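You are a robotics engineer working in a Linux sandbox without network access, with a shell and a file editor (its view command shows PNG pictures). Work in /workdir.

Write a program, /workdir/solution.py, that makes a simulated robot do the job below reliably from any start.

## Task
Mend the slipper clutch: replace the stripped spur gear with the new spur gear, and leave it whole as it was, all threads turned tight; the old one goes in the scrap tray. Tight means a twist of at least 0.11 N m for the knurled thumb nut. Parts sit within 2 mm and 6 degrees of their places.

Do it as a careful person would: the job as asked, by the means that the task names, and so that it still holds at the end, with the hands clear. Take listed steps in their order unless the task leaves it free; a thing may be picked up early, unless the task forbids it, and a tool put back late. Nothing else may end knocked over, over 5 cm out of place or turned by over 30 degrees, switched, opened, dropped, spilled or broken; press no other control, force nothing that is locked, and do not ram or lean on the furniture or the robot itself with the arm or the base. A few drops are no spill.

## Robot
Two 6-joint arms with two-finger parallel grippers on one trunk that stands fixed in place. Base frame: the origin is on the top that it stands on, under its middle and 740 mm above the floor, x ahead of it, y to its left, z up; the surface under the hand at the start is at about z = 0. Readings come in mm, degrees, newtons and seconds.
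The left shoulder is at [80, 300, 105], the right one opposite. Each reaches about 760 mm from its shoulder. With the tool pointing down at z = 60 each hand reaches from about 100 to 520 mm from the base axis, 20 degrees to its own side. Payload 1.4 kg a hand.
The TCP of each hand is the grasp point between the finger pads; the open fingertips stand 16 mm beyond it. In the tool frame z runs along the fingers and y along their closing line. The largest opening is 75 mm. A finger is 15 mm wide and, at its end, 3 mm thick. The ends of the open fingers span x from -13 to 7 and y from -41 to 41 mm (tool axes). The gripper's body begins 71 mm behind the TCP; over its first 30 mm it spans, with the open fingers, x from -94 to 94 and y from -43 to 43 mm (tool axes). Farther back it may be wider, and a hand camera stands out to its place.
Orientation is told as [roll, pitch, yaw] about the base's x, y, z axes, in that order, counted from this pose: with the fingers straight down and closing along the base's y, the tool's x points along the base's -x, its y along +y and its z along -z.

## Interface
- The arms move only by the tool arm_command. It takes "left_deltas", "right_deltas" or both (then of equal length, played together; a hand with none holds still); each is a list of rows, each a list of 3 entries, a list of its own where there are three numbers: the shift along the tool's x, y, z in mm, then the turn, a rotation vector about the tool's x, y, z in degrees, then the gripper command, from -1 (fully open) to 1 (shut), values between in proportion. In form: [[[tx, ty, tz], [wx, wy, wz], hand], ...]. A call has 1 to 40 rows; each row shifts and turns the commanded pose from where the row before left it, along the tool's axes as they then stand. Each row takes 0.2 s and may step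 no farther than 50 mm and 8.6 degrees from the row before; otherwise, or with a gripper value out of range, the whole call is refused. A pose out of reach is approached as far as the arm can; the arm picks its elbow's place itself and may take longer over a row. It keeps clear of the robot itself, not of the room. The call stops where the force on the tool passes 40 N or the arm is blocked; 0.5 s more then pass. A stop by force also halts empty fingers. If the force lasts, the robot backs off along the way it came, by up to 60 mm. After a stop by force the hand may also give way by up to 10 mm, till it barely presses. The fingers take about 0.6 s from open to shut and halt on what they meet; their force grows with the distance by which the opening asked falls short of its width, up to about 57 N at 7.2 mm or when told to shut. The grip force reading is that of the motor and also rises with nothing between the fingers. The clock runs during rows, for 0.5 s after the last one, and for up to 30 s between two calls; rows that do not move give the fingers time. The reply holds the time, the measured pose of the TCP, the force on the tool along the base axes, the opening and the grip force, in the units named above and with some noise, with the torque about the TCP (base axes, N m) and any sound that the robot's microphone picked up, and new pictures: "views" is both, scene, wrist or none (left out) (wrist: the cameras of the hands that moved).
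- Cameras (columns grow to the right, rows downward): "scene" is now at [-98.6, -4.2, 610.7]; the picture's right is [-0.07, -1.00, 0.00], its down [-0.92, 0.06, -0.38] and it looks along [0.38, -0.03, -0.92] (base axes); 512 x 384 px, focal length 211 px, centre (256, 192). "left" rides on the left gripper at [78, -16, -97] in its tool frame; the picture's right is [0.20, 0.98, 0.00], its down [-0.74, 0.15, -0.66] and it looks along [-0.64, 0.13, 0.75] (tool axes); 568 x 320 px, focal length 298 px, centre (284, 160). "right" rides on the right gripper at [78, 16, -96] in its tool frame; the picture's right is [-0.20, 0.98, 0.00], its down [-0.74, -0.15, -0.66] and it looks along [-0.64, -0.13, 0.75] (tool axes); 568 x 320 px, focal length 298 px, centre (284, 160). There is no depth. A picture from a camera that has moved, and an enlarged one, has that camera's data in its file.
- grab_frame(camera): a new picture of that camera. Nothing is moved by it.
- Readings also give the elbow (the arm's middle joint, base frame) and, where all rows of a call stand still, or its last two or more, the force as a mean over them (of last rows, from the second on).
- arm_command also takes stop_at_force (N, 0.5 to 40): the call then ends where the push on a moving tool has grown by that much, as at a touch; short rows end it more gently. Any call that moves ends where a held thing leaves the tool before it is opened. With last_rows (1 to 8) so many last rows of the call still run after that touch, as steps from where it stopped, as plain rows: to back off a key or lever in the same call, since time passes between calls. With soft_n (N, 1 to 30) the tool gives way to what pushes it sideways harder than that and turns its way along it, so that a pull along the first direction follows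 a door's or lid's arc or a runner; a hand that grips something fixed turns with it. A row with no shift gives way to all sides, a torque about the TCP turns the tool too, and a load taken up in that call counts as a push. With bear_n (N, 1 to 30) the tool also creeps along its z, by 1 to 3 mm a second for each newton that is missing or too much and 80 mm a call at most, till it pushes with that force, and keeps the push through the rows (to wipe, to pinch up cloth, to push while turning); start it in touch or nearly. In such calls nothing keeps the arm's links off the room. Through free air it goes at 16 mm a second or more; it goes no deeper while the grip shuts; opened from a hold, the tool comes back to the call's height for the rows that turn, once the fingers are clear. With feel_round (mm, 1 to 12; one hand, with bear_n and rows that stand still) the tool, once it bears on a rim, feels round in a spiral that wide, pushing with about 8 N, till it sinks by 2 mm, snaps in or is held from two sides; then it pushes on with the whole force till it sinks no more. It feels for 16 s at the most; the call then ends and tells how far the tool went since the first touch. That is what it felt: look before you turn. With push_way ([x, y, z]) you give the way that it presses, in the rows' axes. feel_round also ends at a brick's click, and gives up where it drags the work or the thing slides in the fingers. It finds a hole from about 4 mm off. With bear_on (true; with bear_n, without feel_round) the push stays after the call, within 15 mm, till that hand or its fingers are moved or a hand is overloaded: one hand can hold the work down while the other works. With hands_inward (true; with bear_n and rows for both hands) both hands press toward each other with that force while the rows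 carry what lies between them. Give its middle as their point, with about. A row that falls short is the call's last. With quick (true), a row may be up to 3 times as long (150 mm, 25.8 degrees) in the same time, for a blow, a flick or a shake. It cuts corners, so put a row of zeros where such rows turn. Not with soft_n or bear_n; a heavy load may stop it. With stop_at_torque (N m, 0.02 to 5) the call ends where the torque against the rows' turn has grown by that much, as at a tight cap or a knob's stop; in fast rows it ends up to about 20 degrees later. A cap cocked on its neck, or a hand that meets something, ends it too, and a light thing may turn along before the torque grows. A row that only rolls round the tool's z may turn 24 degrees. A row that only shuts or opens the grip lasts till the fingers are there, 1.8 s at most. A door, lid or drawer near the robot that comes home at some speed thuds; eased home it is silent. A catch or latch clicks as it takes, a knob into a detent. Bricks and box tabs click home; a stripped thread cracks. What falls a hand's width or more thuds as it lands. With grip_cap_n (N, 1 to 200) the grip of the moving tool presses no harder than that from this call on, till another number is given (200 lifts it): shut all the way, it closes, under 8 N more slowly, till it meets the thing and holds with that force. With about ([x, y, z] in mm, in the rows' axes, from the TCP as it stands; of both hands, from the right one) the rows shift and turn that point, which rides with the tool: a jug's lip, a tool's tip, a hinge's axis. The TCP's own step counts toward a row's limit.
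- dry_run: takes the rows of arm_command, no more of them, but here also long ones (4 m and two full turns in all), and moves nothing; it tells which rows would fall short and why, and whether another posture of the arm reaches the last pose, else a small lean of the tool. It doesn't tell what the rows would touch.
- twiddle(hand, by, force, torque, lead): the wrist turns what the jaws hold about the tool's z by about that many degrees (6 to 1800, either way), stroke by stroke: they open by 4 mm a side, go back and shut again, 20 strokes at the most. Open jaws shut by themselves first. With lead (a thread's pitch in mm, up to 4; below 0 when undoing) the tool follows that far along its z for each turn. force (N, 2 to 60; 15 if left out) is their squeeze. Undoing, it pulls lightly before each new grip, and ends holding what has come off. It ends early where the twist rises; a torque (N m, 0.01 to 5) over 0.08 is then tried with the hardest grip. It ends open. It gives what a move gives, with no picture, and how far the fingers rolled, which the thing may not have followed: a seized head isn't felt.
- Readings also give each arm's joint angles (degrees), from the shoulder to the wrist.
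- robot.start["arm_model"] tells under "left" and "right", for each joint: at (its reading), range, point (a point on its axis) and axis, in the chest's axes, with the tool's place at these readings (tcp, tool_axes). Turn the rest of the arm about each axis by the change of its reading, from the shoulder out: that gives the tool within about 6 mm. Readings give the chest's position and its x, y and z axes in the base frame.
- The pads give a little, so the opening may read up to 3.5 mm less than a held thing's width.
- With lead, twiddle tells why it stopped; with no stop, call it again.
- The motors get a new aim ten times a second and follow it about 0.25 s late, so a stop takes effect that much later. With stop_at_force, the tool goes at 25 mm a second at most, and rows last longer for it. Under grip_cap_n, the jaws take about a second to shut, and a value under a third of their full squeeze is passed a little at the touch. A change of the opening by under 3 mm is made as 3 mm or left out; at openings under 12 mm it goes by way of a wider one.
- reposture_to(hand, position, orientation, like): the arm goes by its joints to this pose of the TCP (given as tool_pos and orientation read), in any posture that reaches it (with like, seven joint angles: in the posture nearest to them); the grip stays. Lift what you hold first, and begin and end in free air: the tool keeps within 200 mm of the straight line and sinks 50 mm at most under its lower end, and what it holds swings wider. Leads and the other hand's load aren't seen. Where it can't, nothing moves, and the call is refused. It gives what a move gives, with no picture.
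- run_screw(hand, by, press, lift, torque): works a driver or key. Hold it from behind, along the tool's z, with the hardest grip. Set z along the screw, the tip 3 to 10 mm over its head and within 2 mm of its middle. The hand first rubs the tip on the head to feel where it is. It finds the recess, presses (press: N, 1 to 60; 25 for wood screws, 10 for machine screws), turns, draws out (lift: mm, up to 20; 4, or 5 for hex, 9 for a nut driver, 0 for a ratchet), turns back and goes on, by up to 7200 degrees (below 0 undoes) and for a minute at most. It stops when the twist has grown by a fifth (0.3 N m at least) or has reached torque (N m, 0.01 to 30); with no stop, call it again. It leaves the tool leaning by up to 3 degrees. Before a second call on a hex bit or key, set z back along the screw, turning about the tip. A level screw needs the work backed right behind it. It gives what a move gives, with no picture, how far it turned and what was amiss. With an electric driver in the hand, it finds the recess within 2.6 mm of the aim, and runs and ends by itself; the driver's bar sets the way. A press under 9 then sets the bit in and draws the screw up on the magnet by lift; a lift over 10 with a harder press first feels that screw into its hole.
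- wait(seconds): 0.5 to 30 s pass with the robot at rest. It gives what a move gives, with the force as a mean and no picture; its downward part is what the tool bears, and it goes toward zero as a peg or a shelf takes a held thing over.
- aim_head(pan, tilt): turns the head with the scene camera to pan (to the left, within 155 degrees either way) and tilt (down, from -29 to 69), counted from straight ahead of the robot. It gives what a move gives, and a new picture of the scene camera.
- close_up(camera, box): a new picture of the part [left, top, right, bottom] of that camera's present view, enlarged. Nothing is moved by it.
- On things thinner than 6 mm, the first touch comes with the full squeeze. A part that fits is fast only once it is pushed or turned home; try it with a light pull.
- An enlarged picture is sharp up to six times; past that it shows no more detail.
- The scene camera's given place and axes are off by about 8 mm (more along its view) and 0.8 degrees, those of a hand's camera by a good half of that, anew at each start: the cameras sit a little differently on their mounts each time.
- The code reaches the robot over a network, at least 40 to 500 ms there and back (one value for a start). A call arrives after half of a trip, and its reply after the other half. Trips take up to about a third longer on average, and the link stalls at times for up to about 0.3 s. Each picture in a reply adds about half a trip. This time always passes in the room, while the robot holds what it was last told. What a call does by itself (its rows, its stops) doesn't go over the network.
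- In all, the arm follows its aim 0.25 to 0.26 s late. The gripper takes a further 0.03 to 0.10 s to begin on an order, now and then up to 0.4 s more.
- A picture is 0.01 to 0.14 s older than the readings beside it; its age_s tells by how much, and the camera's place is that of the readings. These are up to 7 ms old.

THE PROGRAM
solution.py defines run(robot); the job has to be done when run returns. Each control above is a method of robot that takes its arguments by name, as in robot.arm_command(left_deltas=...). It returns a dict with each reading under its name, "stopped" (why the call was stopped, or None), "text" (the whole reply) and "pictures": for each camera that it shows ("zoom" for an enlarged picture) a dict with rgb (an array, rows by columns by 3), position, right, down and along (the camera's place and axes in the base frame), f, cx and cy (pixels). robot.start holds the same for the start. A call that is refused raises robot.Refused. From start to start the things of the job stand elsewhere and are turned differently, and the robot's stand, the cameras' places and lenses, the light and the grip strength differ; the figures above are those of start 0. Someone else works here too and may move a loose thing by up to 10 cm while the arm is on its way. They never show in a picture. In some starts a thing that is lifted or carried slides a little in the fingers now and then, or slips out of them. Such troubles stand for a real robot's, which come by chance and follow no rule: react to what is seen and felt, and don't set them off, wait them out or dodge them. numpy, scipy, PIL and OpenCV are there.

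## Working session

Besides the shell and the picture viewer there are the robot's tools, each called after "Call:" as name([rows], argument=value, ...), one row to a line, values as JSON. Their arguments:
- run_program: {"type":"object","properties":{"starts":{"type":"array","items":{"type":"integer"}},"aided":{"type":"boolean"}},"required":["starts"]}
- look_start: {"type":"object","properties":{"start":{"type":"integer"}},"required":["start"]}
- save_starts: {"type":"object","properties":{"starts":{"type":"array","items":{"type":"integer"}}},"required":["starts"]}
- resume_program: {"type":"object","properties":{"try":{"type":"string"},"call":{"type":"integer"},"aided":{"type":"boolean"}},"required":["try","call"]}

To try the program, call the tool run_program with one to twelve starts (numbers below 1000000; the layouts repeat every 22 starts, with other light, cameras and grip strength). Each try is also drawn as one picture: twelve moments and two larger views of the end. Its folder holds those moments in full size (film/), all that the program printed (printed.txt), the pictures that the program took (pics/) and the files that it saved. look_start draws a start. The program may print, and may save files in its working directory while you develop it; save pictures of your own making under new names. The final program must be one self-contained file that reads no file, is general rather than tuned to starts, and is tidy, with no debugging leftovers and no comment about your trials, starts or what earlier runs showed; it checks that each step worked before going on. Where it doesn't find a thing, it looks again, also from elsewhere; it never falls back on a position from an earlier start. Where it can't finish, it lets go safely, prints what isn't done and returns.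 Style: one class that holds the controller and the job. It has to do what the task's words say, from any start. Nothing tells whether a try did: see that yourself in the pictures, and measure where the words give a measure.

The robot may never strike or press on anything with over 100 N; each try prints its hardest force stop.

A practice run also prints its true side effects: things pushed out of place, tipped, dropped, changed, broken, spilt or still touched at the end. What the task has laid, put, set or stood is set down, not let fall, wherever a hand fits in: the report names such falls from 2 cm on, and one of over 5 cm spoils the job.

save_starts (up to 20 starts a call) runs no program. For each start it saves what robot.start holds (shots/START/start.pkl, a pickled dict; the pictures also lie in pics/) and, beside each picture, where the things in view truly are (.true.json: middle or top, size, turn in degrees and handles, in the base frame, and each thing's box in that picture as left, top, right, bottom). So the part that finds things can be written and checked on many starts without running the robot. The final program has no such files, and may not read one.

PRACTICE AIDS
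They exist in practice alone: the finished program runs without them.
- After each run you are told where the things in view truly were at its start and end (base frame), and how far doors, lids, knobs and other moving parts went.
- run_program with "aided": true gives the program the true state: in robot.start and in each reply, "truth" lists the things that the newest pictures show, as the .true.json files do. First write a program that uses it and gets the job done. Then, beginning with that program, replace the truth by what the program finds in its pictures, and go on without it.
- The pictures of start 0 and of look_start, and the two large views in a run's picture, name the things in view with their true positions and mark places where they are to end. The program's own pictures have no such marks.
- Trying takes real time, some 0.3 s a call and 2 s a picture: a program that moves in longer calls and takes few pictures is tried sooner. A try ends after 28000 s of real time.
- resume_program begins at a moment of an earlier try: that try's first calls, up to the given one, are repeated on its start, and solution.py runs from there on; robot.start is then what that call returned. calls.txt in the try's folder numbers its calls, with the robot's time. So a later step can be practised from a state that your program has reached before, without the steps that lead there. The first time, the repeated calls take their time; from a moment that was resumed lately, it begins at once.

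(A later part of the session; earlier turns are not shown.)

```bash
cd /workdir; sed -n 481,830p src/e_ctl.py
```

```text
        tones = np.stack([channel_of(colours, name) for name in ("blue", "red", "light")], -1)
        before_robot = ~hidden & (np.linalg.norm(TABLE - (100, 0, 0), axis=-1) < 250)
        alike = np.abs(tones - np.median(tones[before_robot], 0)) < (0.09, 0.07, 0.15)
        bare = ~hidden & alike[..., 0] & alike[..., 1]
        for arm in self.arms:
            tool, _, joints = forward(arm.chain, arm.joints)
            line = np.vstack([joints[1:], tool[:3, 3]])
            for link in zip(line, line[1:]):
                bulk = np.vstack([end + disc(65, -50, 50) for end in link])
                hidden |= outside_by(hull_of(project(self.scene, bulk)), pixels) < 0
        self.bare = np.where(hidden, self.bare | (bare & alike[..., 2]), bare)
        self.mapped = self.mapped | ~hidden

    def may_lie_at(self, part, place):
        """Whether a place, in the clutch's frame, is neither taken nor on something large."""
        covered = cv2.medianBlur((self.mapped & ~self.bare).astype(np.uint8), 7)
        large = cv2.morphologyEx(covered, cv2.MORPH_OPEN, cv2.getStructuringElement(cv2.MORPH_ELLIPSE, (31, 31)))
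        spot = (self.clutch_in_scene @ place)[:3, 3]
        on_large = large.flat[np.linalg.norm(TABLE - spot, axis=-1).argmin()] or norm(spot[:2]) < MAST_ROOM
        gap = min(20, 0.7 * part.size)
        taken = any(apart(place, self.places[other.name]) < gap for other in self.others_than(part))
        return not (on_large or taken or any(apart(place, other) < 20 for other in self.mistaken))

    def seek(self, thing, camera, centre, radius):
        """Search round a point, the nearest spots first. Gives the thing's pose, or None."""
        step, is_part = 0.8 * thing.size, thing.size < 100
        steps = step * np.arange(-int(radius / step + 0.5), int(radius / step + 0.5) + 1)
        cells = np.array(sorted(((x, y, 0) for x in steps for y in steps if np.hypot(x, y) < radius + step / 2),
                                key=norm)) + centre
        lens = self.lens_of(camera)
        cells = cells[in_picture(lens, project(lens, cells))]
        tower = moved(self.assembly().shape[1:], self.origin(camera)) if is_part else []
        best, best_share = None, 0.55
        while len(cells) and best_share < 0.78:
            view = self.look(camera, cells[0] + disc(4 * thing.size, 0, 0), 0, tower)
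            shown = in_picture(view, project(view, cells), 0.5 * thing.size * scale_at(view, cells[0]))
            shown[0] = True
            guesses = [upright(cell, yaw) for cell in cells[shown] for yaw in range(0, max(thing.period, 1), 18)]
            cells = cells[~shown]
            guesses = [guess for guess in likely_places(view, thing.shape, guesses, 0.6 * step)
                       if not is_part or self.may_lie_at(thing, inverse(self.origin(camera)) @ guess)]
            for guess in guesses[:2]:
                close = self.look(camera, carry(guess, points_of(thing.shape)), 0.3 * thing.size, tower)
                for form, turn in postures_of(thing):
                    spread = variances(10, 10, 10 if is_part else 0.3, 0.5, 0.5, 10 if form.period else 0.01)
                    place, share, _ = fit_shape(close, form.shape, guess @ turn, spread,
                                                0.2 * thing.size, 20 if camera == "scene" else thing.rough + 1)
                    if share > best_share:
                        best, best_share = upright(place[:3, 3], yaw_of(place)), share
                if best_share >= 0.78:
                    break
        return best

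    def seek_in_scene(self, thing, centre, radius=520):
        """Search with the head; if need be from other sides and with the arms drawn in."""
        for attempt, (pan, tilt) in enumerate(HEAD_POSES):
            if attempt == 1:
                working = self.arm
                for self.arm in self.arms:
                    self.stow()
                self.arm = working
            self.map_table(pan, tilt)
            place = self.seek(thing, "scene", np.array(centre, float), radius)
            if place is not None:
                return place
        raise RuntimeError("the %s is not to be found" % thing.name)

    def view_from(self, place, side=0, back=70):
        """A high pose from which the hand's camera overlooks this place."""
        out, beyond = self.outward(place), max(0.0, self.distance(place) - 340)
        yaw = out + side / (1 + beyond / 80)
        back = min(back, self.distance(place) - 150) if side == 0 else back
        return self.leant_to_reach(tool_pose((*(place[:2, 3] - beyond * heading(out) - back * heading(yaw)), 152), yaw))

    def seek_again(self, thing):
        """Find a thing that is not where it was: near there, round the arm's base, or with the head."""
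        last = self.place_of(thing)
        around = [pose((*(self.arm.base + 220 * heading(self.outward(last) + turn)), 0)) for turn in (-45, 45, -90, 90)]
        for centre, side in [(last, side) for side in (0, 50, -50)] + [(centre, 0) for centre in around]:
            path = self.plan(self.view_from(centre, side))
            if path is not None:
                self.go(*path)
                place = self.seek(thing, "hand", centre[:3, 3], 130)
                if place is not None:
                    return self.note_place(thing, place)
        self.stow()
        self.note_place(thing, self.seek_in_scene(thing, self.place_of(thing, "scene")[:3, 3], 300), "scene")
        self.work_with(self.arm)

    def form_of(self, part):
        """Look at a loose part from several sides, and note its place. Gives the form in which it lies."""
        last, views, fits, search = self.place_of(part), [], [], max(16, part.size)
        self.open_for(FULL_OPENING)
        for side in (-55, 0, 55):
            path = self.plan(self.view_from(last, side, 40))
            if path is not None:
                self.go(*path)
                views.append(self.look("hand", carry(last, points_of(part.shape)), search + 8))
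        for form, turn in postures_of(part):
            place, total = last @ turn, 0.0
            spread = variances(search / 2, search / 2, 2, 0.5, 0.5, 10 if form.period else 0.01)
            for view in views:
                seen, share, _ = fit_shape(view, form.shape, place, spread, search, part.rough)
                place, total = seen if share > form.least_share else place, total + share
            fits.append((total, form, place))
        total, form, place = max(fits, key=lambda fit: fit[0])
        if total < 0.7 * form.least_share * len(views):
            self.mistaken.append(self.places[part.name])
            raise RuntimeError("the %s is not where it seemed to be" % part.name)
        self.note_place(part, upright(place[:3, 3], yaw_of(place)))
        return form

    def ranked(self, tools, thing):
        """The indices of the poses in which the hand has room; those that were in vain come last."""
        rooms = [self.hand_room(tool, thing) for tool in tools]
        in_vain = [sum(norm(offset_of(tool, other)) < 35 for other in self.arm.blocked) for tool in tools]
        return sorted((index for index, room in enumerate(rooms) if room > -4),
                      key=lambda index: (in_vain[index], max(0, 5 - rooms[index]) // 3))

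    def home_in(self, thing, poses_for, hover):
        """Hover over a loose thing and see just where it is. Gives the pose to come down to.

        poses_for lists the poses that would do for a place of the thing, the best first.
        """
        for _ in range(3):
            place = self.place_of(thing)
            tools = poses_for(place)
            order = self.ranked(tools, thing)
            choice = self.hover_over([tools[index] for index in order], hover)
            if choice is None:
                raise RuntimeError("the %s is out of reach" % thing.name)
            self.set_landmark("thing", place, 15, 15, 10 if place[2, 3] > 6 else 3, 0.1, 0.1,
                              5 if thing.period else 0.01)
            if self.sight_landmark("thing", thing, 30):
                self.note_place(thing, self.arm.landmarks["thing"])
                return lambda: poses_for(self.arm.landmarks["thing"])[order[choice]]
            self.seek_again(thing)
        raise RuntimeError("the %s is not where it seemed to be" % thing.name)

    def room_to_lean(self, tool, part):
        """Whether a leaning hand can be held so, with bare table under its low side."""
        if self.mast_room(tool) < MAST_ROOM / 2 or not self.reaches(tool) or self.hand_room(tool, part) < 0:
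            return False
        hand = carry(self.origin("scene") @ inverse(self.origin()) @ tool, np.vstack([(0, 0, TIP_AHEAD), GRIPPER_BODY]))
        low = hand[hand[:, 2] < 60, :2]
        if len(low) < 4:
            return True
        under = (outside_by(hull_of(low), TABLE[..., :2]) < 8) & (np.linalg.norm(TABLE - hand[0], axis=-1) > 45)
        return self.bare[under].mean() > 0.97

    def free_spots(self, part):
        """Places on the bare table where this arm can lay a part down, the best first."""
        def distance_to(point):
            return np.linalg.norm(table - point[:2], axis=-1)

        self.map_table()
        table = carry(self.origin() @ inverse(self.origin("scene")), TABLE)[..., :2]
        room = cv2.distanceTransform(self.bare.astype(np.uint8), cv2.DIST_L2, 5) * CELL
        reach, from_shaft = distance_to(self.arm.base), distance_to(self.origin()[:3, 3])
        margins = [room - 22 - part.size / 2, reach - 140, from_shaft - 135, table[..., 0] - self.arm.base[0] + 50]
        margins += [distance_to(tool[:3, 3]) - 35 for tool in self.arm.blocked]
        for other in self.others_than(part):
            gap = 85 if COVER.name in (part.name, other.name) else 50
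            margins.append(distance_to(self.place_of(other)[:3, 3]) - gap)
        margin = np.min(margins, 0)
        strain = np.maximum(reach - 310, 0) + np.maximum(distance_to(self.fitter.base) - EASY_REACH + 30, 0)
        merit = np.where(margin > 0, np.minimum(margin, 25) - 0.03 * from_shaft - 0.5 * strain, -np.inf)
        spots = []
        while merit.max() > -60 and len(spots) < 10:
            spots.append(np.r_[table[np.unravel_index(merit.argmax(), merit.shape)], 0])
            merit[distance_to(spots[-1]) < 30] = -np.inf
        return spots

    # ----- Getting an arm ready -----

    def work_with(self, arm):
        """Put the other arm away, and bring this one round to the clutch."""
        if arm is not self.arm and self.arm.at_work:
            self.stow()
        self.arm = arm
        if not arm.at_work:
            if not arm.knows_mount:
                self.stow()
                self.open_to(FULL_OPENING)
                self.sight_fingers()
            self.swing_to(self.outward(self.clutch_in_scene))
            arm.at_work = True
        if not arm.knows_clutch:
            self.calibrate()

    def calibrate(self):
        """Learn the arm's errors and the clutch's place from views of it from several sides."""
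        arm, clutch = self.arm, self.clutch_in_scene
        if not arm.held:
            self.open_for(FULL_OPENING)
            self.sight_fingers()
        self.set_landmark("clutch", upright((*clutch[:2, 3], 0), yaw_of(clutch)), 12, 12, 0.1, 0.05, 0.05, 3)
        seen = 0
        for side, back in ((0, 70), (40, 30), (70, 45), (-40, 30), (-70, 45)):
            self.go(self.view_from(self.on_shaft(0), side, back))
            if not arm.knows_mount:
                self.sight_fingers()
            seen += self.sight_clutch(6 if seen else 60)
        arm.knows_clutch = seen >= 3 and arm.knows_mount
        if not arm.knows_clutch:
            self.find_clutch()
            raise RuntimeError("the hand's camera could not be set against the clutch")

    def find_clutch(self):
        if self.arm.at_work:
            self.stow()
        self.clutch_in_scene = self.seek_in_scene(self.assembly(), (200, 0, 0))

    # ----- Work on the table -----

    def pick_up(self, part):
        """Take a part so that it can go on the shaft. One that lies the wrong way round is turned first."""
        def grips(place):
            if part.period:
                yaw = yaw_of(place) + self.grip_turn(part)
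                return [self.grip_on(part, place, yaw + flip, lean) for flip in (0, 180) for lean in LEANS]
            return [self.grip_on(part, place, self.outward(place) + side, lean) for lean in LEANS for side in SIDES]

        self.grasp(part, grips)
        if part.period and abs(wrap(yaw_of(self.held_on_shaft(0)) - self.shaft_yaw(part))) > 90:
            self.lay_aside(part, sides=(100, -100))
            raise RuntimeError("the %s lay the wrong way round" % part.name)

    def grasp(self, part, grips):
        """Take a loose part by one of the grips that are listed for its place."""
        self.open_for(part.width + 18)
        grip = self.home_in(part, grips, part.height + 35)
        self.descend(self.leant_to_reach(raised(grip(), part.height + 6)))
        self.descend(raised(grip(), 5))
        self.settle(raised(grip(), 5))
        if not self.sight_landmark("thing", part, 6):
            raise RuntimeError("the %s is not between the fingers" % part.name)
        self.descend(grip(), within=4)
        self.close_on(part, self.arm.landmarks["thing"])
        self.go(raised(grip(), 12), pace=4)
        self.sight_held()

    def grip_turn(self, part):
        """The hand's yaw, counted from the clutch's, for a part on the shaft."""
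        turn = wrap(self.outward(self.on_shaft(0)) - yaw_of(self.on_shaft(0)))
        flip = 180 * round(turn / 180)
        return flip + np.clip(turn - flip, -part.leeway, part.leeway)

    def set_down(self, tool):
        """Lower the held part till it stands, at about this pose of the tool, and let go."""
        part = self.arm.held
        self.go(self.leant_to_reach(raised(tool, 14)))
        if not self.lower(tool, past=6, within=9):
            self.arm.blocked.append(tool)
            self.rise()
            raise RuntimeError("the %s found no footing" % part.name)
        place = self.held_place()
        self.note_place(part, upright(place[:3, 3], yaw_of(place)))
        self.move(raised(self.tool(), 1))
        self.open_to(self.arm.width + 15)
        self.move(self.leant_to_reach(raised(self.tool(), part.height + 15)), pace=12)

    def lay_aside(self, part, sides=(0,)):
        spots = [(spot, bearing(spot[:2] - self.arm.base) + side) for spot in self.free_spots(part) for side in sides]
        choice = self.hover_over([self.holding_at(*spot) for spot in spots], 25)
        if choice is None:
            raise RuntimeError("there is no room for the " + part.name)
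        self.sight_held()
        self.set_down(self.holding_at(*spots[choice]))

    def tip(self, part, higher=0.0):
        """Take a part with the hand leant one way, and set it down with it leant the other way.

        If it can be done, that brings up the end toward the part's x. Where the hand cannot lean,
        the part at least comes to a better place for the next try.
        """
        def grip(place, turn, lean):
            return self.grip_on(part, raised(place, higher), yaw_of(place) + turn, lean)

        def resting(place, turn, lean):
            tool = grip(place, turn, lean)
            return raised(tool, self.hanging(tool) - tool[2, 3])

        def merit(lean):
            tool = resting(np.eye(4), 0, lean)
            clear, held = carry(tool, GRIPPER_BODY)[:, 2].min() > 10, tool @ self.arm.in_hand
            return clear, 0.2 * held[2, 0] - held[2, 2]

        spots = [upright(spot, bearing(spot[:2] - self.arm.base)) for spot in self.free_spots(part)]
        ways = [(turn, sense * lean) for lean in TIPPING_LEANS for sense in (1, -1) for turn in range(0, 360, 45)]
        if part.period:
            ways = [(turn, way * sense * lean) for way in (1, -1) for lean in TIPPING_LEANS
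                    for turn, sense in ((0, -1), (180, 1))] + [(turn, 0) for turn in (0, 180, 90, 270)]
        ways = [way for way in ways if not way[1] or self.room_to_lean(grip(self.place_of(part), *way), part)]
        self.grasp(part, lambda place: [grip(place, *way) for way in ways])
        leans = sorted(range(-55, 56, 6), key=merit, reverse=True)[:2]
        ends = [(spot, side, lean) for lean in leans for spot in spots for side in SIDES
                if self.room_to_lean(resting(spot, side, lean), part)]
        ends.sort(key=lambda end: (not self.reaches(grip(*end[:2], -0.7 * end[2])), norm(end[0][:2, 3]) < 170))
        tools = [resting(*end) for end in ends]
        choice = self.hover_over(tools, 25)
        if choice is None:
            raise RuntimeError("there is no room to tip the " + part.name)
        tipped = tools[choice] @ self.arm.in_hand
        self.set_down(tools[choice])
        self.note_place(part, upright((*tipped[:2, 3], 0), bearing(-tipped[:2, 2])))

    def stand_up(self, part):
        """See to it that a loose part does not lie on its side."""
        for _ in range(4):
            form = self.form_of(part)
            if form is part:
                return
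            self.tip(form)
        raise RuntimeError("the %s will not stand up" % part.name)

    def turn_over(self, part):
        self.lay_aside(part)
        self.tip(part, max(0.0, part.height - 40))
        self.stand_up(part)

    def scrap(self, part):
        """Set the held part down in the middle of the tray, and see that it lies there."""
        def poses(tray):
            yaws = self.outward(tray) + np.array(SIDES)
            floors = [carry(tray, (0, 0, TRAY_FLOOR)) + (*(-7 * heading(yaw)), 0) for yaw in yaws]
            return [self.leant_to_reach(self.holding_at(floor, yaw)) for floor, yaw in zip(floors, yaws)]

        tool = self.home_in(TRAY, poses, 70)
        self.go(self.leant_to_reach(raised(tool(), 35)))
        self.sight_held()
        if not self.sight_landmark("thing", TRAY, 6):
            raise RuntimeError("the scrap tray is not under the hand")
        self.set_down(tool())
        self.go(self.leant_to_reach(raised(self.tool(), 45)))
        self.sight_landmark("thing", TRAY, 15)
        place = self.seek(part, "hand", self.place_of(part)[:3, 3], 0)
        if place is None or apart(place, self.arm.landmarks["thing"]) > 40:
            raise RuntimeError("the %s is not seen in the tray" % part.name)

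    # ----- Work on the shaft -----

    def on_shaft(self, height):
        return raised(self.origin(), height)

    def shaft_yaw(self, part):
        return yaw_of(self.on_shaft(0)) + self.grip_turn(part)

    def held_on_shaft(self, height, turn=0):
        """The tool's pose for holding its part on the shaft's axis at this height."""
```

```bash
cd /workdir; sed -n 831,1120p src/e_ctl.py; cat devwrap.py; cat dr.sh lg.sh
```

```text
        part = self.arm.held
        if part.period:
            return self.on_shaft(height) @ inverse(self.arm.in_hand)
        return self.holding_at(self.on_shaft(height)[:3, 3], self.shaft_yaw(part) + turn)

    def held_height(self):
        return self.held_place()[2, 3]

    def travel_over_shaft(self, tool):
        self.travel(tool)
        if not (self.sight_clutch() or self.sight_clutch(20)):
            self.arm.knows_clutch = False
            raise RuntimeError("the clutch is not where it was")

    def hover_over_stack(self, part):
        self.open_for(part.width + 14)
        self.travel_over_shaft(self.grip_on(part, self.on_shaft(TRAVEL_HEIGHT - part.tips), self.shaft_yaw(part)))

    def take_off(self, part):
        """Lift the stack's top part off the shaft."""
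        def grip():
            return self.grip_on(part, self.on_shaft(height), self.shaft_yaw(part))

        height = part.seat + self.proud
        self.hover_over_stack(part)
        self.descend(raised(grip(), 4))
        self.sight_clutch()
        self.lower(grip())
        self.settle(grip())
        if part is NUT:
            self.unscrew(height)
        else:
            self.close_on(part, self.on_shaft(height))
        self.stack.pop()
        self.proud = 0.0
        self.go(self.held_on_shaft(SHAFT_TOP + 5, wrap(yaw_of(self.tool()) - self.shaft_yaw(part))), pace=4)
        self.sight_held()

    def bring_over_shaft(self, turn=0):
        self.travel_over_shaft(self.held_on_shaft(SHAFT_TOP + 8, turn))
        self.sight_held()
        self.go(self.held_on_shaft(SHAFT_TOP + 3, turn))
        self.settle(self.held_on_shaft(SHAFT_TOP + 3, turn))

    def lower_onto_shaft(self, seat, turn=0):
        """Lower the held part till it rests at about this height, feeling round any step."""
        shifts = [np.zeros(2), *ring(0.9, count=4), *ring(1.8, count=6), *ring(2.8, count=6)]
        for shift in shifts:
            aside = pose((*shift, 0))
            if shift.any():
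                height = self.held_height()
                self.move(aside @ self.held_on_shaft(height + 1.5, turn))
            if self.lower(aside @ self.held_on_shaft(seat, turn), past=4, within=3):
                return
        raise RuntimeError("the %s would not go on the shaft" % self.arm.held.name)

    def let_go_on_shaft(self, part):
        """Let go, draw back and see that the part is on its seat."""
        self.open_to(part.width + 16)
        if part not in self.stack:
            self.stack.append(part)
        self.places.pop(part.name, None)
        self.rise()
        self.sight_clutch()
        seen = self.sight_on_shaft(part, part.seat)
        if seen is None or abs(seen[2, 3] - part.seat) > 0.3 + part.rough:
            raise RuntimeError("the %s does not sit right" % part.name)

    def slide_on(self, part):
        self.bring_over_shaft()
        self.lower_onto_shaft(part.seat)
        self.let_go_on_shaft(part)

    def snap_on(self, part):
        """Lower the cover over the gears and press it home. If it is upside down, it meets the nut."""
        self.bring_over_shaft()
        if not self.lower(self.held_on_shaft(SHAFT_TOP - 8), pace=5):
            self.turn_over(part)
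            raise RuntimeError("the cover met the nut, and has been turned over")
        for height in (88, 71):
            self.descend(self.held_on_shaft(height))
            self.sight_clutch()
            self.sight_held()
        self.go(self.held_on_shaft(69))
        self.settle(self.held_on_shaft(69))
        self.lower_onto_shaft(part.seat)
        self.command([], rest=2, grip_cap_n=HARDEST_GRIP)
        for depth in range(2, 18, 2):
            self.move(self.held_on_shaft(part.seat - depth), rest=3)
            if "snap" in self.reply["text"] or self.arm.push > 30:
                break
        self.move(self.held_on_shaft(part.seat - 1))
        self.let_go_on_shaft(part)

    # ----- The nut -----

    def nut_grip(self, height, turn):
        return self.grip_on(NUT, self.on_shaft(height), self.shaft_yaw(NUT) + turn)

    def wrist_turn(self):
        return wrap(yaw_of(self.tool()) - self.shaft_yaw(NUT))

    def grip_nut_anew(self, height, turn, force=GRIP_FORCE):
        self.open_to(NUT.width + 10)
        self.go(*[self.nut_grip(height, angle) for angle in np.linspace(self.wrist_turn(), turn, 26)[1:]])
        self.settle(self.nut_grip(height, turn))
        self.close_on(NUT, self.on_shaft(height), force)

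    def turn_nut(self, height, to, **options):
        """Turn the gripped nut along its thread. Gives its new height and whether it stopped."""
        start = self.wrist_turn()
        angles = np.linspace(start, to, int(abs(to - start) / 8) + 2)[1:]
        stopped = self.move(*[self.nut_grip(height + PITCH * (angle - start) / 360, angle) for angle in angles],
                            rest=4, **options)
        return height + PITCH * (self.wrist_turn() - start) / 360, stopped

    def nut_is_loose(self):
        """Try the gripped nut with a light pull; it is left lifted only if it came along."""
        before, aim = self.tool()[2, 3], self.arm.aim
        self.command([raised(aim, 4.5)])
        if self.tool()[2, 3] - before > 2.8:
            return True
        self.command([aim])
        return False

    def unscrew(self, height):
        for stroke in range(22):
            self.grip_nut_anew(height, -STROKE / 2, GRIP_FORCE if stroke else HARDEST_GRIP)
            height = min(self.turn_nut(height, STROKE / 2)[0], THREAD_START)
            if self.nut_is_loose():
                return
        raise RuntimeError("the nut does not come off")

    def start_thread(self):
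        """Turn the nut on the shaft's end till a light pull does not lift it. Tells whether it caught."""
        self.bring_over_shaft(STROKE / 2)
        for attempt in range(4):
            self.lower_onto_shaft(THREAD_START - 1.8, self.wrist_turn())
            self.sight_held()
            if self.held_height() < NUT.seat + 1.5:
                break
            if attempt:
                self.grip_nut_anew(THREAD_START, STROKE / 2)
            self.turn_nut(THREAD_START - 1, -STROKE / 2, stop_at_torque=0.12)
            if not self.nut_is_loose():
                return True
        self.go(self.held_on_shaft(SHAFT_TOP + 5, self.wrist_turn()), pace=4)
        return False

    def screw_on(self, part):
        """The nut looks the same from both ends, but its thread takes from one only."""
        if not self.start_thread():
            self.turn_over(part)
            raise RuntimeError("the nut did not catch, and has been turned over")
        self.stack.append(part)
        height, drags = THREAD_START - PITCH * STROKE / 360, [self.arm.twist]
        for _ in range(20):
            self.grip_nut_anew(height, STROKE / 2)
            height, stopped = self.turn_nut(height, -STROKE / 2, stop_at_torque=0.12)
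            height = max(height, part.seat)
            if not stopped:
                drags.append(self.arm.twist)
            elif self.tighten(height, np.median(drags)):
                return self.let_go_on_shaft(part)
        raise RuntimeError("the nut does not come tight")

    def tighten(self, height, drag):
        """Turn on in small steps till the twist, less the wrist's drag, is twice read as tight."""
        self.grip_nut_anew(height, 40, HARDEST_GRIP)
        tight = 0
        for turn in range(35, -45, -5):
            self.move(self.nut_grip(height, turn), rest=5)
            tight = tight + 1 if self.arm.twist - drag > TIGHT_TWIST else 0
            if tight == 2:
                return True
        return False

    # ----- The job -----

    def survey(self):
        """Find the things. Gives the arm for the work and the one for the stripped gear."""
        self.find_clutch()
        for thing, height in ((TRAY, 0), (NEW_GEAR, 20)):
            self.note_place(thing, self.seek_in_scene(thing, (*self.clutch_in_scene[:2, 3], height)), "scene")
        nearest = min(self.distance(self.clutch_in_scene, arm) for arm in self.arms)
        able = [arm for arm in self.arms if self.distance(self.clutch_in_scene, arm) <= max(nearest, 355)]
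        places = [self.place_of(thing, "scene") for thing in (NEW_GEAR, TRAY)]
        return [min(able, key=lambda arm: self.distance(place, arm)) for place in places]

    def handle(self, arm, part, deliver):
        """Take a part from wherever it is, and deliver it. Tells whether that was done."""
        astray = False
        while True:
            try:
                self.work_with(arm)
                if arm.held and arm.held is not part:
                    self.lay_aside(arm.held)
                if not arm.held:
                    if astray:
                        self.recover(part)
                    if part in self.stack:
                        self.take_off(part)
                    else:
                        self.bring_near(arm, part)
                        self.work_with(arm)
                        self.pick_up(part)
                deliver(part)
                return True
            except (RuntimeError, self.robot.Refused) as trouble:
                if self.arm.held in self.stack or not self.arm.held and self.arm.grip == 1:
                    self.open_to(self.arm.width + 14)
                self.troubles.append((part.name, str(trouble)))
                if self.troubles.count(self.troubles[-1]) > MOST_REPEATS or len(self.troubles) > MOST_TROUBLES:
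                    print("Giving up:", trouble)
                    return False
                print("Trying again:", trouble)
                astray = True

    def bring_near(self, arm, part):
        """If a part lies too far off for this arm, the other one lays it nearer."""
        place = self.place_of(part, "scene")
        nearer = min(self.arms, key=lambda other: self.distance(place, other))
        if nearer is not arm and self.distance(place, arm) > EASY_REACH:
            self.handle(nearer, part, self.lay_aside)

    def recover(self, part):
        """Find out where a part has got to: on the shaft, or elsewhere."""
        if part in self.stack:
            self.stack.pop()
            self.note_place(part, self.on_shaft(0))
        self.proud = 0.0
        if apart(self.place_of(part), self.on_shaft(0)) < 50:
            self.hover_over_stack(part)
            for height in np.arange(part.seat, SHAFT_TOP + 2, 5):
                seen = self.sight_on_shaft(part, height)
                if seen is not None and seen[2, 3] > part.seat - 1.7:
                    self.stack.append(part)
                    self.proud = max(0.0, seen[2, 3] - part.seat)
                    return
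        self.open_for(FULL_OPENING)
        self.seek_again(part)
        if part.toppled:
            self.stand_up(part)

    def withdraw(self):
        """Leave the hands empty and clear."""
        for _ in range(3):
            try:
                if self.arm.held:
                    self.lay_aside(self.arm.held)
                if self.arm.at_work:
                    self.stow()
                return
            except (RuntimeError, self.robot.Refused) as trouble:
                print("The hand is not yet clear:", trouble)

    def mend(self):
        """Do the steps in their order. Only the scrapping may fail without halting the rest."""
        steps = [(part, self.lay_aside, "taken off") for part in (COVER, NUT, SPRING, PLATE)]
        steps += [(OLD_GEAR, self.scrap, "put in the scrap tray")]
        steps += [(part, self.slide_on, "put on") for part in (NEW_GEAR, PLATE, SPRING)]
        steps += [(NUT, self.screw_on, "screwed on tight"), (COVER, self.snap_on, "snapped on")]
        try:
            self.fitter, scrapper = self.survey()
            self.bring_near(self.fitter, NEW_GEAR)
            for part, deliver, state in list(steps):
                if self.handle(scrapper if part is OLD_GEAR else self.fitter, part, deliver):
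                    steps.remove((part, deliver, state))
                elif part is not OLD_GEAR or part in self.stack:
                    break
        except (RuntimeError, ValueError, self.robot.Refused) as trouble:
            print("Giving up:", trouble)
        self.withdraw()
        for part, _, state in steps:
            print("Not done: the %s is not %s." % (part.name, state))
        if not steps:
            print("The clutch is mended.")


def run(robot):
    ClutchMender(robot).mend()


# ======================= dev wrapper =======================
import pickle as _pk, time as _tm, sys as _sys
np.set_printoptions(precision=2, suppress=True, linewidth=200)
_LAST = {}; _LOG = open('log.txt', 'w'); _N = [0]; _FITS = [0]; _CLK = [0.0]
def log(*a): print('[%d %.0fs]' % (_N[0], _CLK[0]), *a, file=_LOG, flush=True)
def P6(T): return np.r_[T[:3, 3], turn_of(T)]
def T6(T): return np.r_[T[:3, 3], yaw_of(T), turn_of(inverse(upright((0,0,0),yaw_of(T))) @ T @ POINTING_DOWN)[:2]]
class _Robot:
    def __init__(s, r): s._r = r; s.start = r.start; s.Refused = r.Refused; s.job = None; s.truth = r.start.get('truth'); s.moves = []
    def __getattr__(s, n):
        f = getattr(s._r, n)
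        def g(**k):
            r = f(**k); _N[0] += 1; _CLK[0] = r.get('clock', _CLK[0])
            if r.get('truth'):
                s.truth = r['truth']
                for t in s.truth:
                    if 'centre' in t and not (s.job and s.job.arm.held and s.job.arm.held.name.split()[-1] == t['name'].split()[-1]):
                        v = (t['centre'], t['yaw'], t['tilt']); o = _LAST.get(t['name'])
                        if o is None or np.abs(np.subtract(o[0], v[0])).max() > 1.5 or o[2] != v[2]:
                            if o: log('TRUTH', t['name'], o, '->', v)
                            _LAST[t['name']] = v
            if n not in ('close_up', 'grab_frame'):
                h = s.job.arm.name if s.job and s.job.arm else 'right'
                o = {a: (len(b) if a.endswith('deltas') else b) for a, b in k.items()}
                ex = [l for l in r['text'].split('\n') if not l.startswith(('left', 'right_', 'right j', 'chest', 'head', 'clock')) and l.strip()]
                if h + '_tool_pos' in r:
                    log(n[:7], o, r[h + '_tool_pos'], r[h + '_orientation'], 'F', r[h + '_ft_force'], 'T', r[h + '_ft_torque'], 'w', r[h + '_gripper_width'], r[h + '_finger_force'], r['stopped'] or '', ex or '')
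                    if s.job and s.job.arm: s.moves.append((_N[0], h, s.job.arm.aim.copy(), {a: b for a, b in r.items() if a.startswith(h)}, o, r['stopped']))
                else: log(n, o, ex or r['text'][:330].replace('\n', ' | '))
            return r
        return g
def _draw(view, shape, place):
    im = view['rgb'][:, :, ::-1]; im = cv2.convertScaleAbs(im, alpha=min(2.5, 130 / im.mean()))
    marks = outline_marks(view, shape, place, 6)
    if marks:
        off, tr = edge_offsets(view, marks, 3); at = np.vstack([m[2] for m in marks])
        for a, o, t in zip(at, off, tr): cv2.circle(im, tuple(np.round(a * 16).astype(int)), 14, (0, 255, 0) if t > 0.2 and abs(o) < 1.6 else (255, 0, 255), -1, cv2.LINE_AA, 4)
    for h in view['hidden']: cv2.polylines(im, [np.round(np.clip(h,-1e4,1e4)).astype(np.int32)], True, (0, 128, 255), 1)
    return im
_mv = make_view
def make_view(picture):
    v = _mv(picture); v['raw'] = picture['rgb']; v['n'] = _N[0]; v['given'] = v['camera'].copy(); return v
_fit = fit_shape
def fit_shape(view, shape, guess, spread, search, rough):
    place, share, info = _fit(view, shape, guess, spread, search, rough); _FITS[0] += 1; views = [view]
    who = '<'.join([n for n in (_sys._getframe(i).f_code.co_name for i in range(1, 5)) if n not in ('learn', 'fit_shape', 'g', 'sight_landmark', '<listcomp>')][:2])
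    name = 'f%03d' % _FITS[0]; c = pose(shape[-1]['points'].mean(0))
    log(name, who, 'share %.2f' % share, 'moved', offset_of(guess @ c, place @ c), 'at', np.r_[place[:3, 3], yaw_of(place)].round(1))
    im = _draw(views[0], shape, place); cv2.putText(im, '%s [%d] %.2f' % (name, _N[0], share), (3, 14), 0, 0.5, (0, 255, 255), 1)
    cv2.imwrite(name + '.jpg', im, [1, 88])
    _pk.dump(dict(view={k: v for k, v in views[0].items() if k != 'rgb' and isinstance(k, str)}, shape=shape, guess=guess, spread=spread, search=search, rough=rough, place=place, share=share, who=who), open(name + '.pkl', 'wb'))
    return place, share, info
def checkpoint(job, tag):
    st = {k: v for k, v in job.__dict__.items() if k not in ('robot', 'reply')}
    parts = {id(v): k for k, v in globals().items() if isinstance(v, SimpleNamespace) and k.isupper()}
    class Pk(_pk.Pickler):
        def persistent_id(s, o): return parts.get(id(o))
    with open('ck_%d_%s.pkl' % (_N[0], tag), 'wb') as f: Pk(f).dump((st, _N[0], _FITS[0]))
    log('CHECKPOINT', tag)
def restore(robot, path):
    class Up(_pk.Unpickler):
        def persistent_load(s, i): return globals()[i]
    job = ClutchMender.__new__(ClutchMender); st, _N[0], _FITS[0] = Up(open(path, 'rb')).load(); job.__dict__.update(st)
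    job.robot = _Robot(robot); job.robot.job = job; return job
def fresh(robot):
    r = _Robot(robot); job = ClutchMender(r); r.job = job; return job
def done(job): _pk.dump(job.robot.moves, open('moves.pkl', 'wb'))
def true_of(job, name): return [t for t in job.robot.truth if t['name'] == name and 'centre' in t][0]

def _trace(name, after=None):
    f = getattr(ClutchMender, name)
    def g(self, *a, **k):
        if name == 'handle': checkpoint(self, a[1].name.split()[-1])
        if name in ('recover', 'tip'): checkpoint(self, name)
        log('>>>', name, *[x.name for x in a if hasattr(x, 'name')])
        try: r = f(self, *a, **k)
        except RuntimeError as e: log('!!!', name, e); raise
        if after: log('<<<', name, after(self, r))
        return r
    setattr(ClutchMender, name, g)
_where = lambda j, r: P6(inverse(j.on_shaft(0)) @ j.held_place())
for _n in 'handle take_off pick_up lay_aside scrap slide_on screw_on snap_on recover'.split(): _trace(_n)
def _truths(j): return [(t['name'], t['centre'], t['yaw'], t['tilt']) for t in j.robot.truth or [] if 'centre' in t and t['name'] not in ('leaflet', 'duct tape')]
_trace('seek_again'); _trace('stand_up'); _trace('tip'); _trace('start_thread', lambda j, r: r); _trace('form_of', lambda j, r: (r.period, r.width))
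_trace('seek', lambda j, r: None if r is None else P6(r)); _trace('tighten', lambda j, r: r); _trace('nut_is_loose', lambda j, r: r)
_trace('lower_onto_shaft', _where); _trace('sight_on_shaft', lambda j, r: None if r is None else P6(r))
_trace('calibrate', lambda j, r: (j.arm.errors[:6], offset_of(j.arm.given_mount, j.arm.mount), P6(j.on_shaft(0))))
_trace('map_table', lambda j, r: cv2.imwrite('map%d.png' % _N[0], np.hstack([cv2.resize(j.scene['raw'][:, :, ::-1], (480, 360)), cv2.resize(np.dstack([j.bare[::-1, ::-1]] * 3).astype(np.uint8) * 255, (560, 360))])))
#!/bin/bash
# last drop of a run, condensed
W=${W:-150} ./lg.sh $1 'DROP|>>> (tip|snap|pick|recover|handle|take|lay|scrap)|!!!|<<< form|<<< seek|TRUTH|heard|<<< on_shaft' | tac | awk '{print} /DROP/{exit}' | tac | sed 's/np.float64//' | awk '{k=$3" "$4" "$5} k==p && /seek None/{n++; next} {if(n) print "   (+"n" more)"; n=0; p=k; print}' | head -${2:-30}
#!/bin/bash
# lg.sh RUN_startN [grep-regex]
sed "s/'right_deltas': /R/; s/'left_deltas': /L/; s/arm_com //; s/stopped in row/STOP/; s/the force on the tool changed by as much as was.*asked/F/; s/; the commanded pose.*//; s/sight_//g; s/  */ /g" runs/$1/log.txt | grep -E "${2:-.}" | cut -c1-${W:-170}
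```

```bash
cd /workdir; for s in 2212 2213; do echo == $s; ./dr.sh 053_start$s 45; done
```

```text
== 2212
[51 75s] DROP gear cover step 8 19 clutch frame [-90.38 -30.66 133.69]
[52 77s] {R4} [212.8, -146.6, 162.1] [-0.1, 1.3, 25.1] F [1.3, 2.0, 1.7] T [-0.02, 0.04, -0.02] w 62.6 0.0 ['heard: thud']
[53 80s] !!! lay_aside the gear cover slipped out of the fingers
[54 82s] TRUTH gear cover ([320.0, -207.0, 92.0], -45.0, 0) -> ([309.0, 140.0, 23.0], -27.0, 90)
[54 82s] >>> recover gear cover
[63 87s] <<< seek [ 272.13 -196.24 1.52 0. 0. -45.97]
[73 108s] !!! form_of the gear cover is not where it seemed to be
[73 108s] !!! stand_up the gear cover is not where it seemed to be
[73 108s] !!! recover the gear cover is not where it seemed to be
[73 108s] >>> recover gear cover
[82 118s] <<< seek None
   (+6 more)
[145 207s] <<< seek [ 39.01 -231.09 16.17 -0. -0. -90.55]
[156 231s] !!! form_of the gear cover is not where it seemed to be
[156 231s] !!! stand_up the gear cover is not where it seemed to be
[156 231s] !!! recover the gear cover is not where it seemed to be
[156 231s] >>> recover gear cover
[165 238s] <<< seek None
   (+3 more)
[216 292s] <<< seek [ 282.24 -143.31 12.95 0. 0. -46.08]
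[227 328s] !!! form_of the gear cover is not where it seemed to be
[227 328s] !!! stand_up the gear cover is not where it seemed to be
[227 328s] !!! recover the gear cover is not where it seemed to be
[227 328s] >>> recover gear cover
[236 337s] <<< seek None
   (+6 more)
[294 421s] <<< seek [ 301.75 -161.61 12.94 0. 0. 134.39]
[305 451s] <<< form_of (360, 53)
[305 451s] >>> pick_up gear cover
[322 467s] <<< seek None
== 2213
[46 63s] DROP gear cover step 12 17 clutch frame [ 79.53 -133.3 134.89]
[47 64s] {R2} [272.1, -367.1, 135.9] [-1.3, 0.1, -20.4] F [1.6, -0.1, 1.3] T [-0.02, 0.03, -0.01] w 62.7 0.1 ['heard: thud']
[48 67s] !!! lay_aside the gear cover slipped out of the fingers
[49 69s] TRUTH gear cover ([320.0, -207.0, 92.0], -45.0, 0) -> ([150.0, -293.0, 29.0], 171.0, 180)
[49 69s] >>> recover gear cover
[58 73s] <<< seek [ 375.01 -304.43 2.68 -0. -0. -135.68]
[68 89s] !!! form_of the gear cover is not where it seemed to be
[68 89s] !!! stand_up the gear cover is not where it seemed to be
[68 89s] !!! recover the gear cover is not where it seemed to be
[68 89s] >>> recover gear cover
[79 98s] <<< seek None
[89 109s] <<< seek [ 346.55 -204.48 7.02 0. 0. -10.26]
[99 130s] <<< form_of (360, 53)
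[99 130s] >>> pick_up gear cover
[100 135s] !!! pick_up the gear cover is out of reach
[100 135s] >>> recover gear cover
[105 141s] <<< on_shaft None
[106 141s] <<< on_shaft None
[107 141s] <<< on_shaft None
[108 141s] <<< on_shaft None
[109 141s] <<< on_shaft None
[110 141s] <<< on_shaft None
[111 141s] <<< on_shaft None
[112 141s] <<< on_shaft None
[113 141s] <<< on_shaft None
[114 141s] <<< on_shaft None
[115 141s] <<< on_shaft None
[122 149s] <<< seek None
   (+6 more)
[182 219s] <<< seek [ 161.41 -313.13 7.99 0. 0. 171.93]
[193 239s] <<< form_of (360, (54.4))
[193 239s] >>> tip gear cover
[267 244s] !!! tip the gear cover is out of reach
[267 244s] !!! stand_up the gear cover is out of reach
[267 244s] !!! recover the gear cover is out of reach
[267 244s] >>> recover gear cover
[275 291s] <<< seek None
   (+4 more)
[320 341s] <<< seek [ 161.16 -312.9 8.48 0. 0. 172.5 ]
[331 362s] <<< form_of (360, (54.4))
[331 362s] >>> tip gear cover
[393 368s] !!! tip the gear cover is out of reach
[393 368s] !!! stand_up the gear cover is out of reach
[393 368s] !!! recover the gear cover is out of reach
[393 368s] >>> recover gear cover
```

```bash
cd /workdir; for s in 2217 2219; do echo == $s; ./dr.sh 053_start$s 40; done; ls runs/053_start2212 | head -30
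```

```text
== 2217
[54 63s] DROP gear cover step 1 14 clutch frame [ -1.26 -0.66 134.2 ]
[56 67s] !!! lay_aside the gear cover slipped out of the fingers
[57 69s] >>> recover gear cover
[65 74s] <<< seek [ 456.03 -148.25 0.29 0. 0. -45.1 ]
[75 89s] !!! form_of the gear cover is not where it seemed to be
[75 89s] !!! stand_up the gear cover is not where it seemed to be
[75 89s] !!! recover the gear cover is not where it seemed to be
[75 89s] >>> recover gear cover
[81 97s] <<< seek None
[86 103s] <<< seek [ 417.2 -139.84 -8.09 -0. -0. -127.71]
[96 118s] !!! form_of the gear cover is not where it seemed to be
[96 118s] !!! stand_up the gear cover is not where it seemed to be
[96 118s] !!! recover the gear cover is not where it seemed to be
[96 118s] >>> recover gear cover
[104 125s] <<< seek [ 386.47 -147.81 4.25 -0. -0. -151.16]
[114 141s] !!! form_of the gear cover is not where it seemed to be
[114 141s] !!! stand_up the gear cover is not where it seemed to be
[114 141s] !!! recover the gear cover is not where it seemed to be
[114 141s] >>> recover gear cover
[119 151s] !!! recover the clutch is not where it was
[131 166s] >>> recover gear cover
[136 169s] !!! recover the clutch is not where it was
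[148 184s] >>> recover gear cover
[153 188s] !!! recover the clutch is not where it was
[165 203s] >>> recover gear cover
[170 206s] !!! recover the clutch is not where it was
== 2219
[48 80s] DROP gear cover step 10 18 clutch frame [ 54.96 -100.81 134.56]
[49 82s] {R2} [245.6, -301.6, 162.6] [-1.0, 1.5, -18.6] F [-1.2, 0.3, -1.5] T [0.02, -0.01, -0.06] w 62.7 0.1 ['heard: thud']
[50 85s] !!! lay_aside the gear cover slipped out of the fingers
[51 87s] TRUTH gear cover ([284.0, -171.0, 92.0], -45.0, 0) -> ([341.0, -278.0, 23.0], -70.0, 90)
[51 87s] >>> recover gear cover
[59 92s] <<< seek None
[64 103s] <<< seek [ 331.05 -163.31 -6.58 0. 0. 101.91]
[74 125s] <<< form_of (360, (65.11473670974873))
[74 125s] >>> tip gear cover
[76 133s] !!! tip the gear cover is out of reach
[76 133s] !!! stand_up the gear cover is out of reach
[76 133s] !!! recover the gear cover is out of reach
[76 133s] >>> recover gear cover
[81 140s] <<< on_shaft None
[82 140s] <<< on_shaft None
[83 140s] <<< on_shaft None
[84 140s] <<< on_shaft None
[85 140s] <<< on_shaft None
[86 140s] <<< on_shaft None
[87 140s] <<< on_shaft None
[88 140s] <<< on_shaft None
[89 140s] <<< on_shaft None
[90 140s] <<< on_shaft None
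[91 140s] <<< on_shaft None
[103 154s] <<< seek None
[113 170s] <<< seek [ 373.17 -275.91 0.44 0. 0. 19.97]
[123 198s] <<< form_of (360, (65.11473670974871))
[123 198s] >>> tip gear cover
[138 218s] <<< seek None
[142 226s] <<< seek [ 376.2 -272.4 -4.39 0. 0. 19.75]
[155 240s] <<< seek None
[159 248s] <<< seek [ 376.46 -272.58 -4.69 0. 0. 19.66]
[172 262s] <<< seek None
[176 270s] <<< seek [ 376.41 -272.07 -4.54 0. 0. 19.8 ]
[176 270s] !!! tip the gear cover is not where it seemed to be
[176 270s] !!! stand_up the gear cover is not where it seemed to be
[176 270s] !!! recover the gear cover is not where it seemed to be
[176 270s] >>> recover gear cover
[186 278s] <<< seek None
[190 292s] <<< seek [ 353.37 -280.9 -4.51 -0. -0. -160.31]
calls.txt
ck_156_recover.pkl
ck_19_cover.pkl
ck_227_recover.pkl
ck_54_recover.pkl
ck_73_recover.pkl
f001.jpg
f001.pkl
f002.jpg
f002.pkl
f003.jpg
f003.pkl
f004.jpg
f004.pkl
f005.jpg
f005.pkl
f006.jpg
f006.pkl
f007.jpg
f007.pkl
f008.jpg
f008.pkl
f009.jpg
f009.pkl
f010.jpg
f010.pkl
f011.jpg
f011.pkl
f012.jpg
f012.pkl
```

```bash
cd /workdir; for s in 2212 2213 2217 2219; do echo == $s; W=110 ./lg.sh 053_start$s 'seek<|<<< seek \[' | awk '/<<< seek/{print best; print; best=""; b=0; next} {if($6>b){b=$6; best=$0}}' | head -14; done; cat fits.py
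```

```text
== 2212
[3 1s] f002 seek<seek_in_scene share 0.99 moved [-7.64 -1.24 -0.11 -0.05 0.82 -8.95] at [ 303. -194.5 -0. -44.
[3 1s] <<< seek [ 302.97 -194.48 -0.01 0. 0. -44.95]
[6 17s] f003 seek<seek_in_scene share 0.71 moved [-1.92 0.62 -0.01 -0.06 -0.12 8.95] at [ 455. -374.5 -0. 134.
[13 17s] <<< seek [ 454.99 -374.46 -0.01 0. 0. 134.95]
[19 24s] f006 seek<seek_in_scene share 0.95 moved [-0.8 0.28 0.91 -0. -0.01 -0. ] at [ 42.9 -119.6 20.9 -0. ]
[19 24s] <<< seek [ 42.92 -119.57 20.91 0. 0. -0. ]
[59 87s] f039 seek<seek_again share 0.57 moved [16.2 -2.27 1.52 -0. 0.02 -9.97] at [ 272.1 -196.2 1.5 -46. ]
[63 87s] <<< seek [ 272.13 -196.24 1.52 0. 0. -45.97]
[143 207s] f872 seek<seek_in_scene share 0.66 moved [12.33 3.1 14.66 0.07 -0.02 -6.55] at [ 39. -231.1 16.2 -9
[145 207s] <<< seek [ 39.01 -231.09 16.17 -0. -0. -90.55]
[209 292s] f1305 seek<seek_in_scene share 0.56 moved [-8.68 -1.97 -3.23 -0. -0.02 7.92] at [ 282.2 -143.3 12.9
[216 292s] <<< seek [ 282.24 -143.31 12.95 0. 0. -46.08]
[291 421s] f2056 seek<seek_in_scene share 0.56 moved [-0.99 -3.95 -0. 0.01 -0. -3.61] at [ 301.8 -161.6 12.9 1
[294 421s] <<< seek [ 301.75 -161.61 12.94 0. 0. 134.39]
== 2213
[3 1s] f001 seek<seek_in_scene share 0.99 moved [-2.54 -2.87 0.06 -0.93 -0.59 -8.47] at [ 325.3 -220.1 0. -44.
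[3 1s] <<< seek [ 325.28 -220.11 0. 0. 0. -44.48]
[6 16s] f003 seek<seek_in_scene share 0.88 moved [-2.12 -0.72 0. 0.35 -0.1 -8.17] at [ 486.4 -405.9 0. 135.8]
[6 16s] <<< seek [ 486.42 -405.94 0. 0. 0. 135.83]
[13 19s] f006 seek<seek_in_scene share 0.96 moved [-0.45 -0.29 2. -0.03 -0.05 -0. ] at [186.5 27.8 22. -0. ]
[13 19s] <<< seek [186.49 27.8 22. 0. 0. -0. ]
[55 73s] f039 seek<seek_again share 0.65 moved [-2.33 1.83 2.68 -0. 0.01 -3.68] at [ 375. -304.4 2.7 -135.7]
[58 73s] <<< seek [ 375.01 -304.43 2.68 -0. -0. -135.68]
[84 109s] f343 seek<seek_again share 0.58 moved [ 6.15 4.88 4.35 -0.01 0.01 1.74] at [ 346.5 -204.5 7. -10.3]
[89 109s] <<< seek [ 346.55 -204.48 7.02 0. 0. -10.26]
[176 219s] f1080 seek<seek_in_scene share 0.65 moved [-0.24 0.18 0.69 0.14 -0.1 8.75] at [ 161.7 -313.3 7.7 17
[182 219s] <<< seek [ 161.41 -313.13 7.99 0. 0. 171.93]
[315 341s] f1531 seek<seek_in_scene share 0.68 moved [ -0.28 -3.57 0.49 0.28 -0.17 -19.5 ] at [ 161.2 -312.9 8
[320 341s] <<< seek [ 161.16 -312.9 8.48 0. 0. 172.5 ]
== 2217
[3 2s] f001 seek<seek_in_scene share 0.98 moved [-2.3 -5.29 -0.04 -0.77 0.34 -9.72] at [ 340.5 -168.7 -0. -45.
[3 2s] <<< seek [ 340.53 -168.66 -0. 0. 0. -45.72]
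[6 15s] f003 seek<seek_in_scene share 0.65 moved [-0.72 -2.69 -0.01 0.43 -0.79 8.36] at [ 491.5 -352.3 -0. 134
[15 15s] <<< seek [ 491.45 -352.26 -0. 0. 0. 134.36]
[21 20s] f006 seek<seek_in_scene share 0.97 moved [-1. 0.92 0.85 -0.03 -0. -0. ] at [ 89. -144.9 20.8 -0. ]
[21 20s] <<< seek [ 89.05 -144.86 20.85 0. 0. -0. ]
[62 74s] f021 seek<seek_again share 0.64 moved [-5.79 5.16 0.28 0.04 0.08 8.9 ] at [ 456. -148.3 0.3 -45.1]
[65 74s] <<< seek [ 456.03 -148.25 0.29 0. 0. -45.1 ]
[85 103s] f237 seek<seek_again share 0.60 moved [ 1.93 14.65 -8.38 -0.07 -0.03 -1.71] at [ 417.2 -139.8 -8.1 -
[86 103s] <<< seek [ 417.2 -139.84 -8.09 -0. -0. -127.71]
[101 125s] f402 seek<seek_again share 0.73 moved [-13.57 -2.53 12.34 0.01 -0.01 -19.16] at [ 386.5 -147.8 4.2 
[104 125s] <<< seek [ 386.47 -147.81 4.25 -0. -0. -151.16]
== 2219
[3 1s] f001 seek<seek_in_scene share 0.99 moved [-2.81 -3.36 0.06 -0.1 -0.6 -8.93] at [ 285.5 -170.5 -0. -44.9
[3 1s] <<< seek [ 285.51 -170.48 -0. 0. 0. -44.93]
[6 16s] f003 seek<seek_in_scene share 0.92 moved [-3.9 5.26 -0. -0.18 -0.13 -8.66] at [ 441.2 -351.5 -0. 135.3
[6 16s] <<< seek [ 441.22 -351.54 -0. 0. 0. 135.34]
[15 21s] f006 seek<seek_in_scene share 0.92 moved [ 0.7 -0.4 -1.7 -0.02 -0.03 -0. ] at [142.7 68.2 18.3 -0. ]
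[15 21s] <<< seek [142.68 68.22 18.3 0. 0. -0. ]
[64 103s] f116 seek<seek_again share 0.88 moved [ 1.49 4.35 -6.58 0.02 -0.03 -0.09] at [ 331. -163.3 -6.6 101.
[64 103s] <<< seek [ 331.05 -163.31 -6.58 0. 0. 101.91]
[113 170s] f533 seek<seek_again share 0.77 moved [10.25 -5.97 7.05 0.01 0.13 -4.03] at [ 373.2 -275.9 0.4 20. 
[113 170s] <<< seek [ 373.17 -275.91 0.44 0. 0. 19.97]
[142 226s] f639 seek<seek_again share 0.89 moved [ 2.91 2.48 -3.54 0.01 0.09 1.75] at [ 376.2 -272.4 -4.4 19.8
[142 226s] <<< seek [ 376.2 -272.4 -4.39 0. 0. 19.75]
[159 248s] f649 seek<seek_again share 0.88 moved [ 1.68 3.04 -0.26 -0.03 0.17 1.66] at [ 376.5 -272.6 -4.7 19.
[159 248s] <<< seek [ 376.46 -272.58 -4.69 0. 0. 19.66]
import sys,cv2,glob,dv
d=sys.argv[1]; cols=int(sys.argv[2]); ims=[]
for n in sys.argv[3:]:
    if '-' in n and n.replace('-','').isdigit(): a,b=map(int,n.split('-')); fs=[f'{d}/f{i:03d}.jpg' for i in range(a,b+1)]
    elif n.isdigit(): fs=[f'{d}/f{int(n):03d}.jpg']
    else: fs=sorted(glob.glob(f'{d}/{n}.png'))
    for f in fs:
        im=cv2.imread(f)
        if im is None: continue
        if f.endswith('png'): im=dv.label(cv2.convertScaleAbs(im,alpha=min(2.5,130/im.mean())),f.split('/')[-1][:-4])
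        ims.append(im)
dv.sheet(ims,cols)
```

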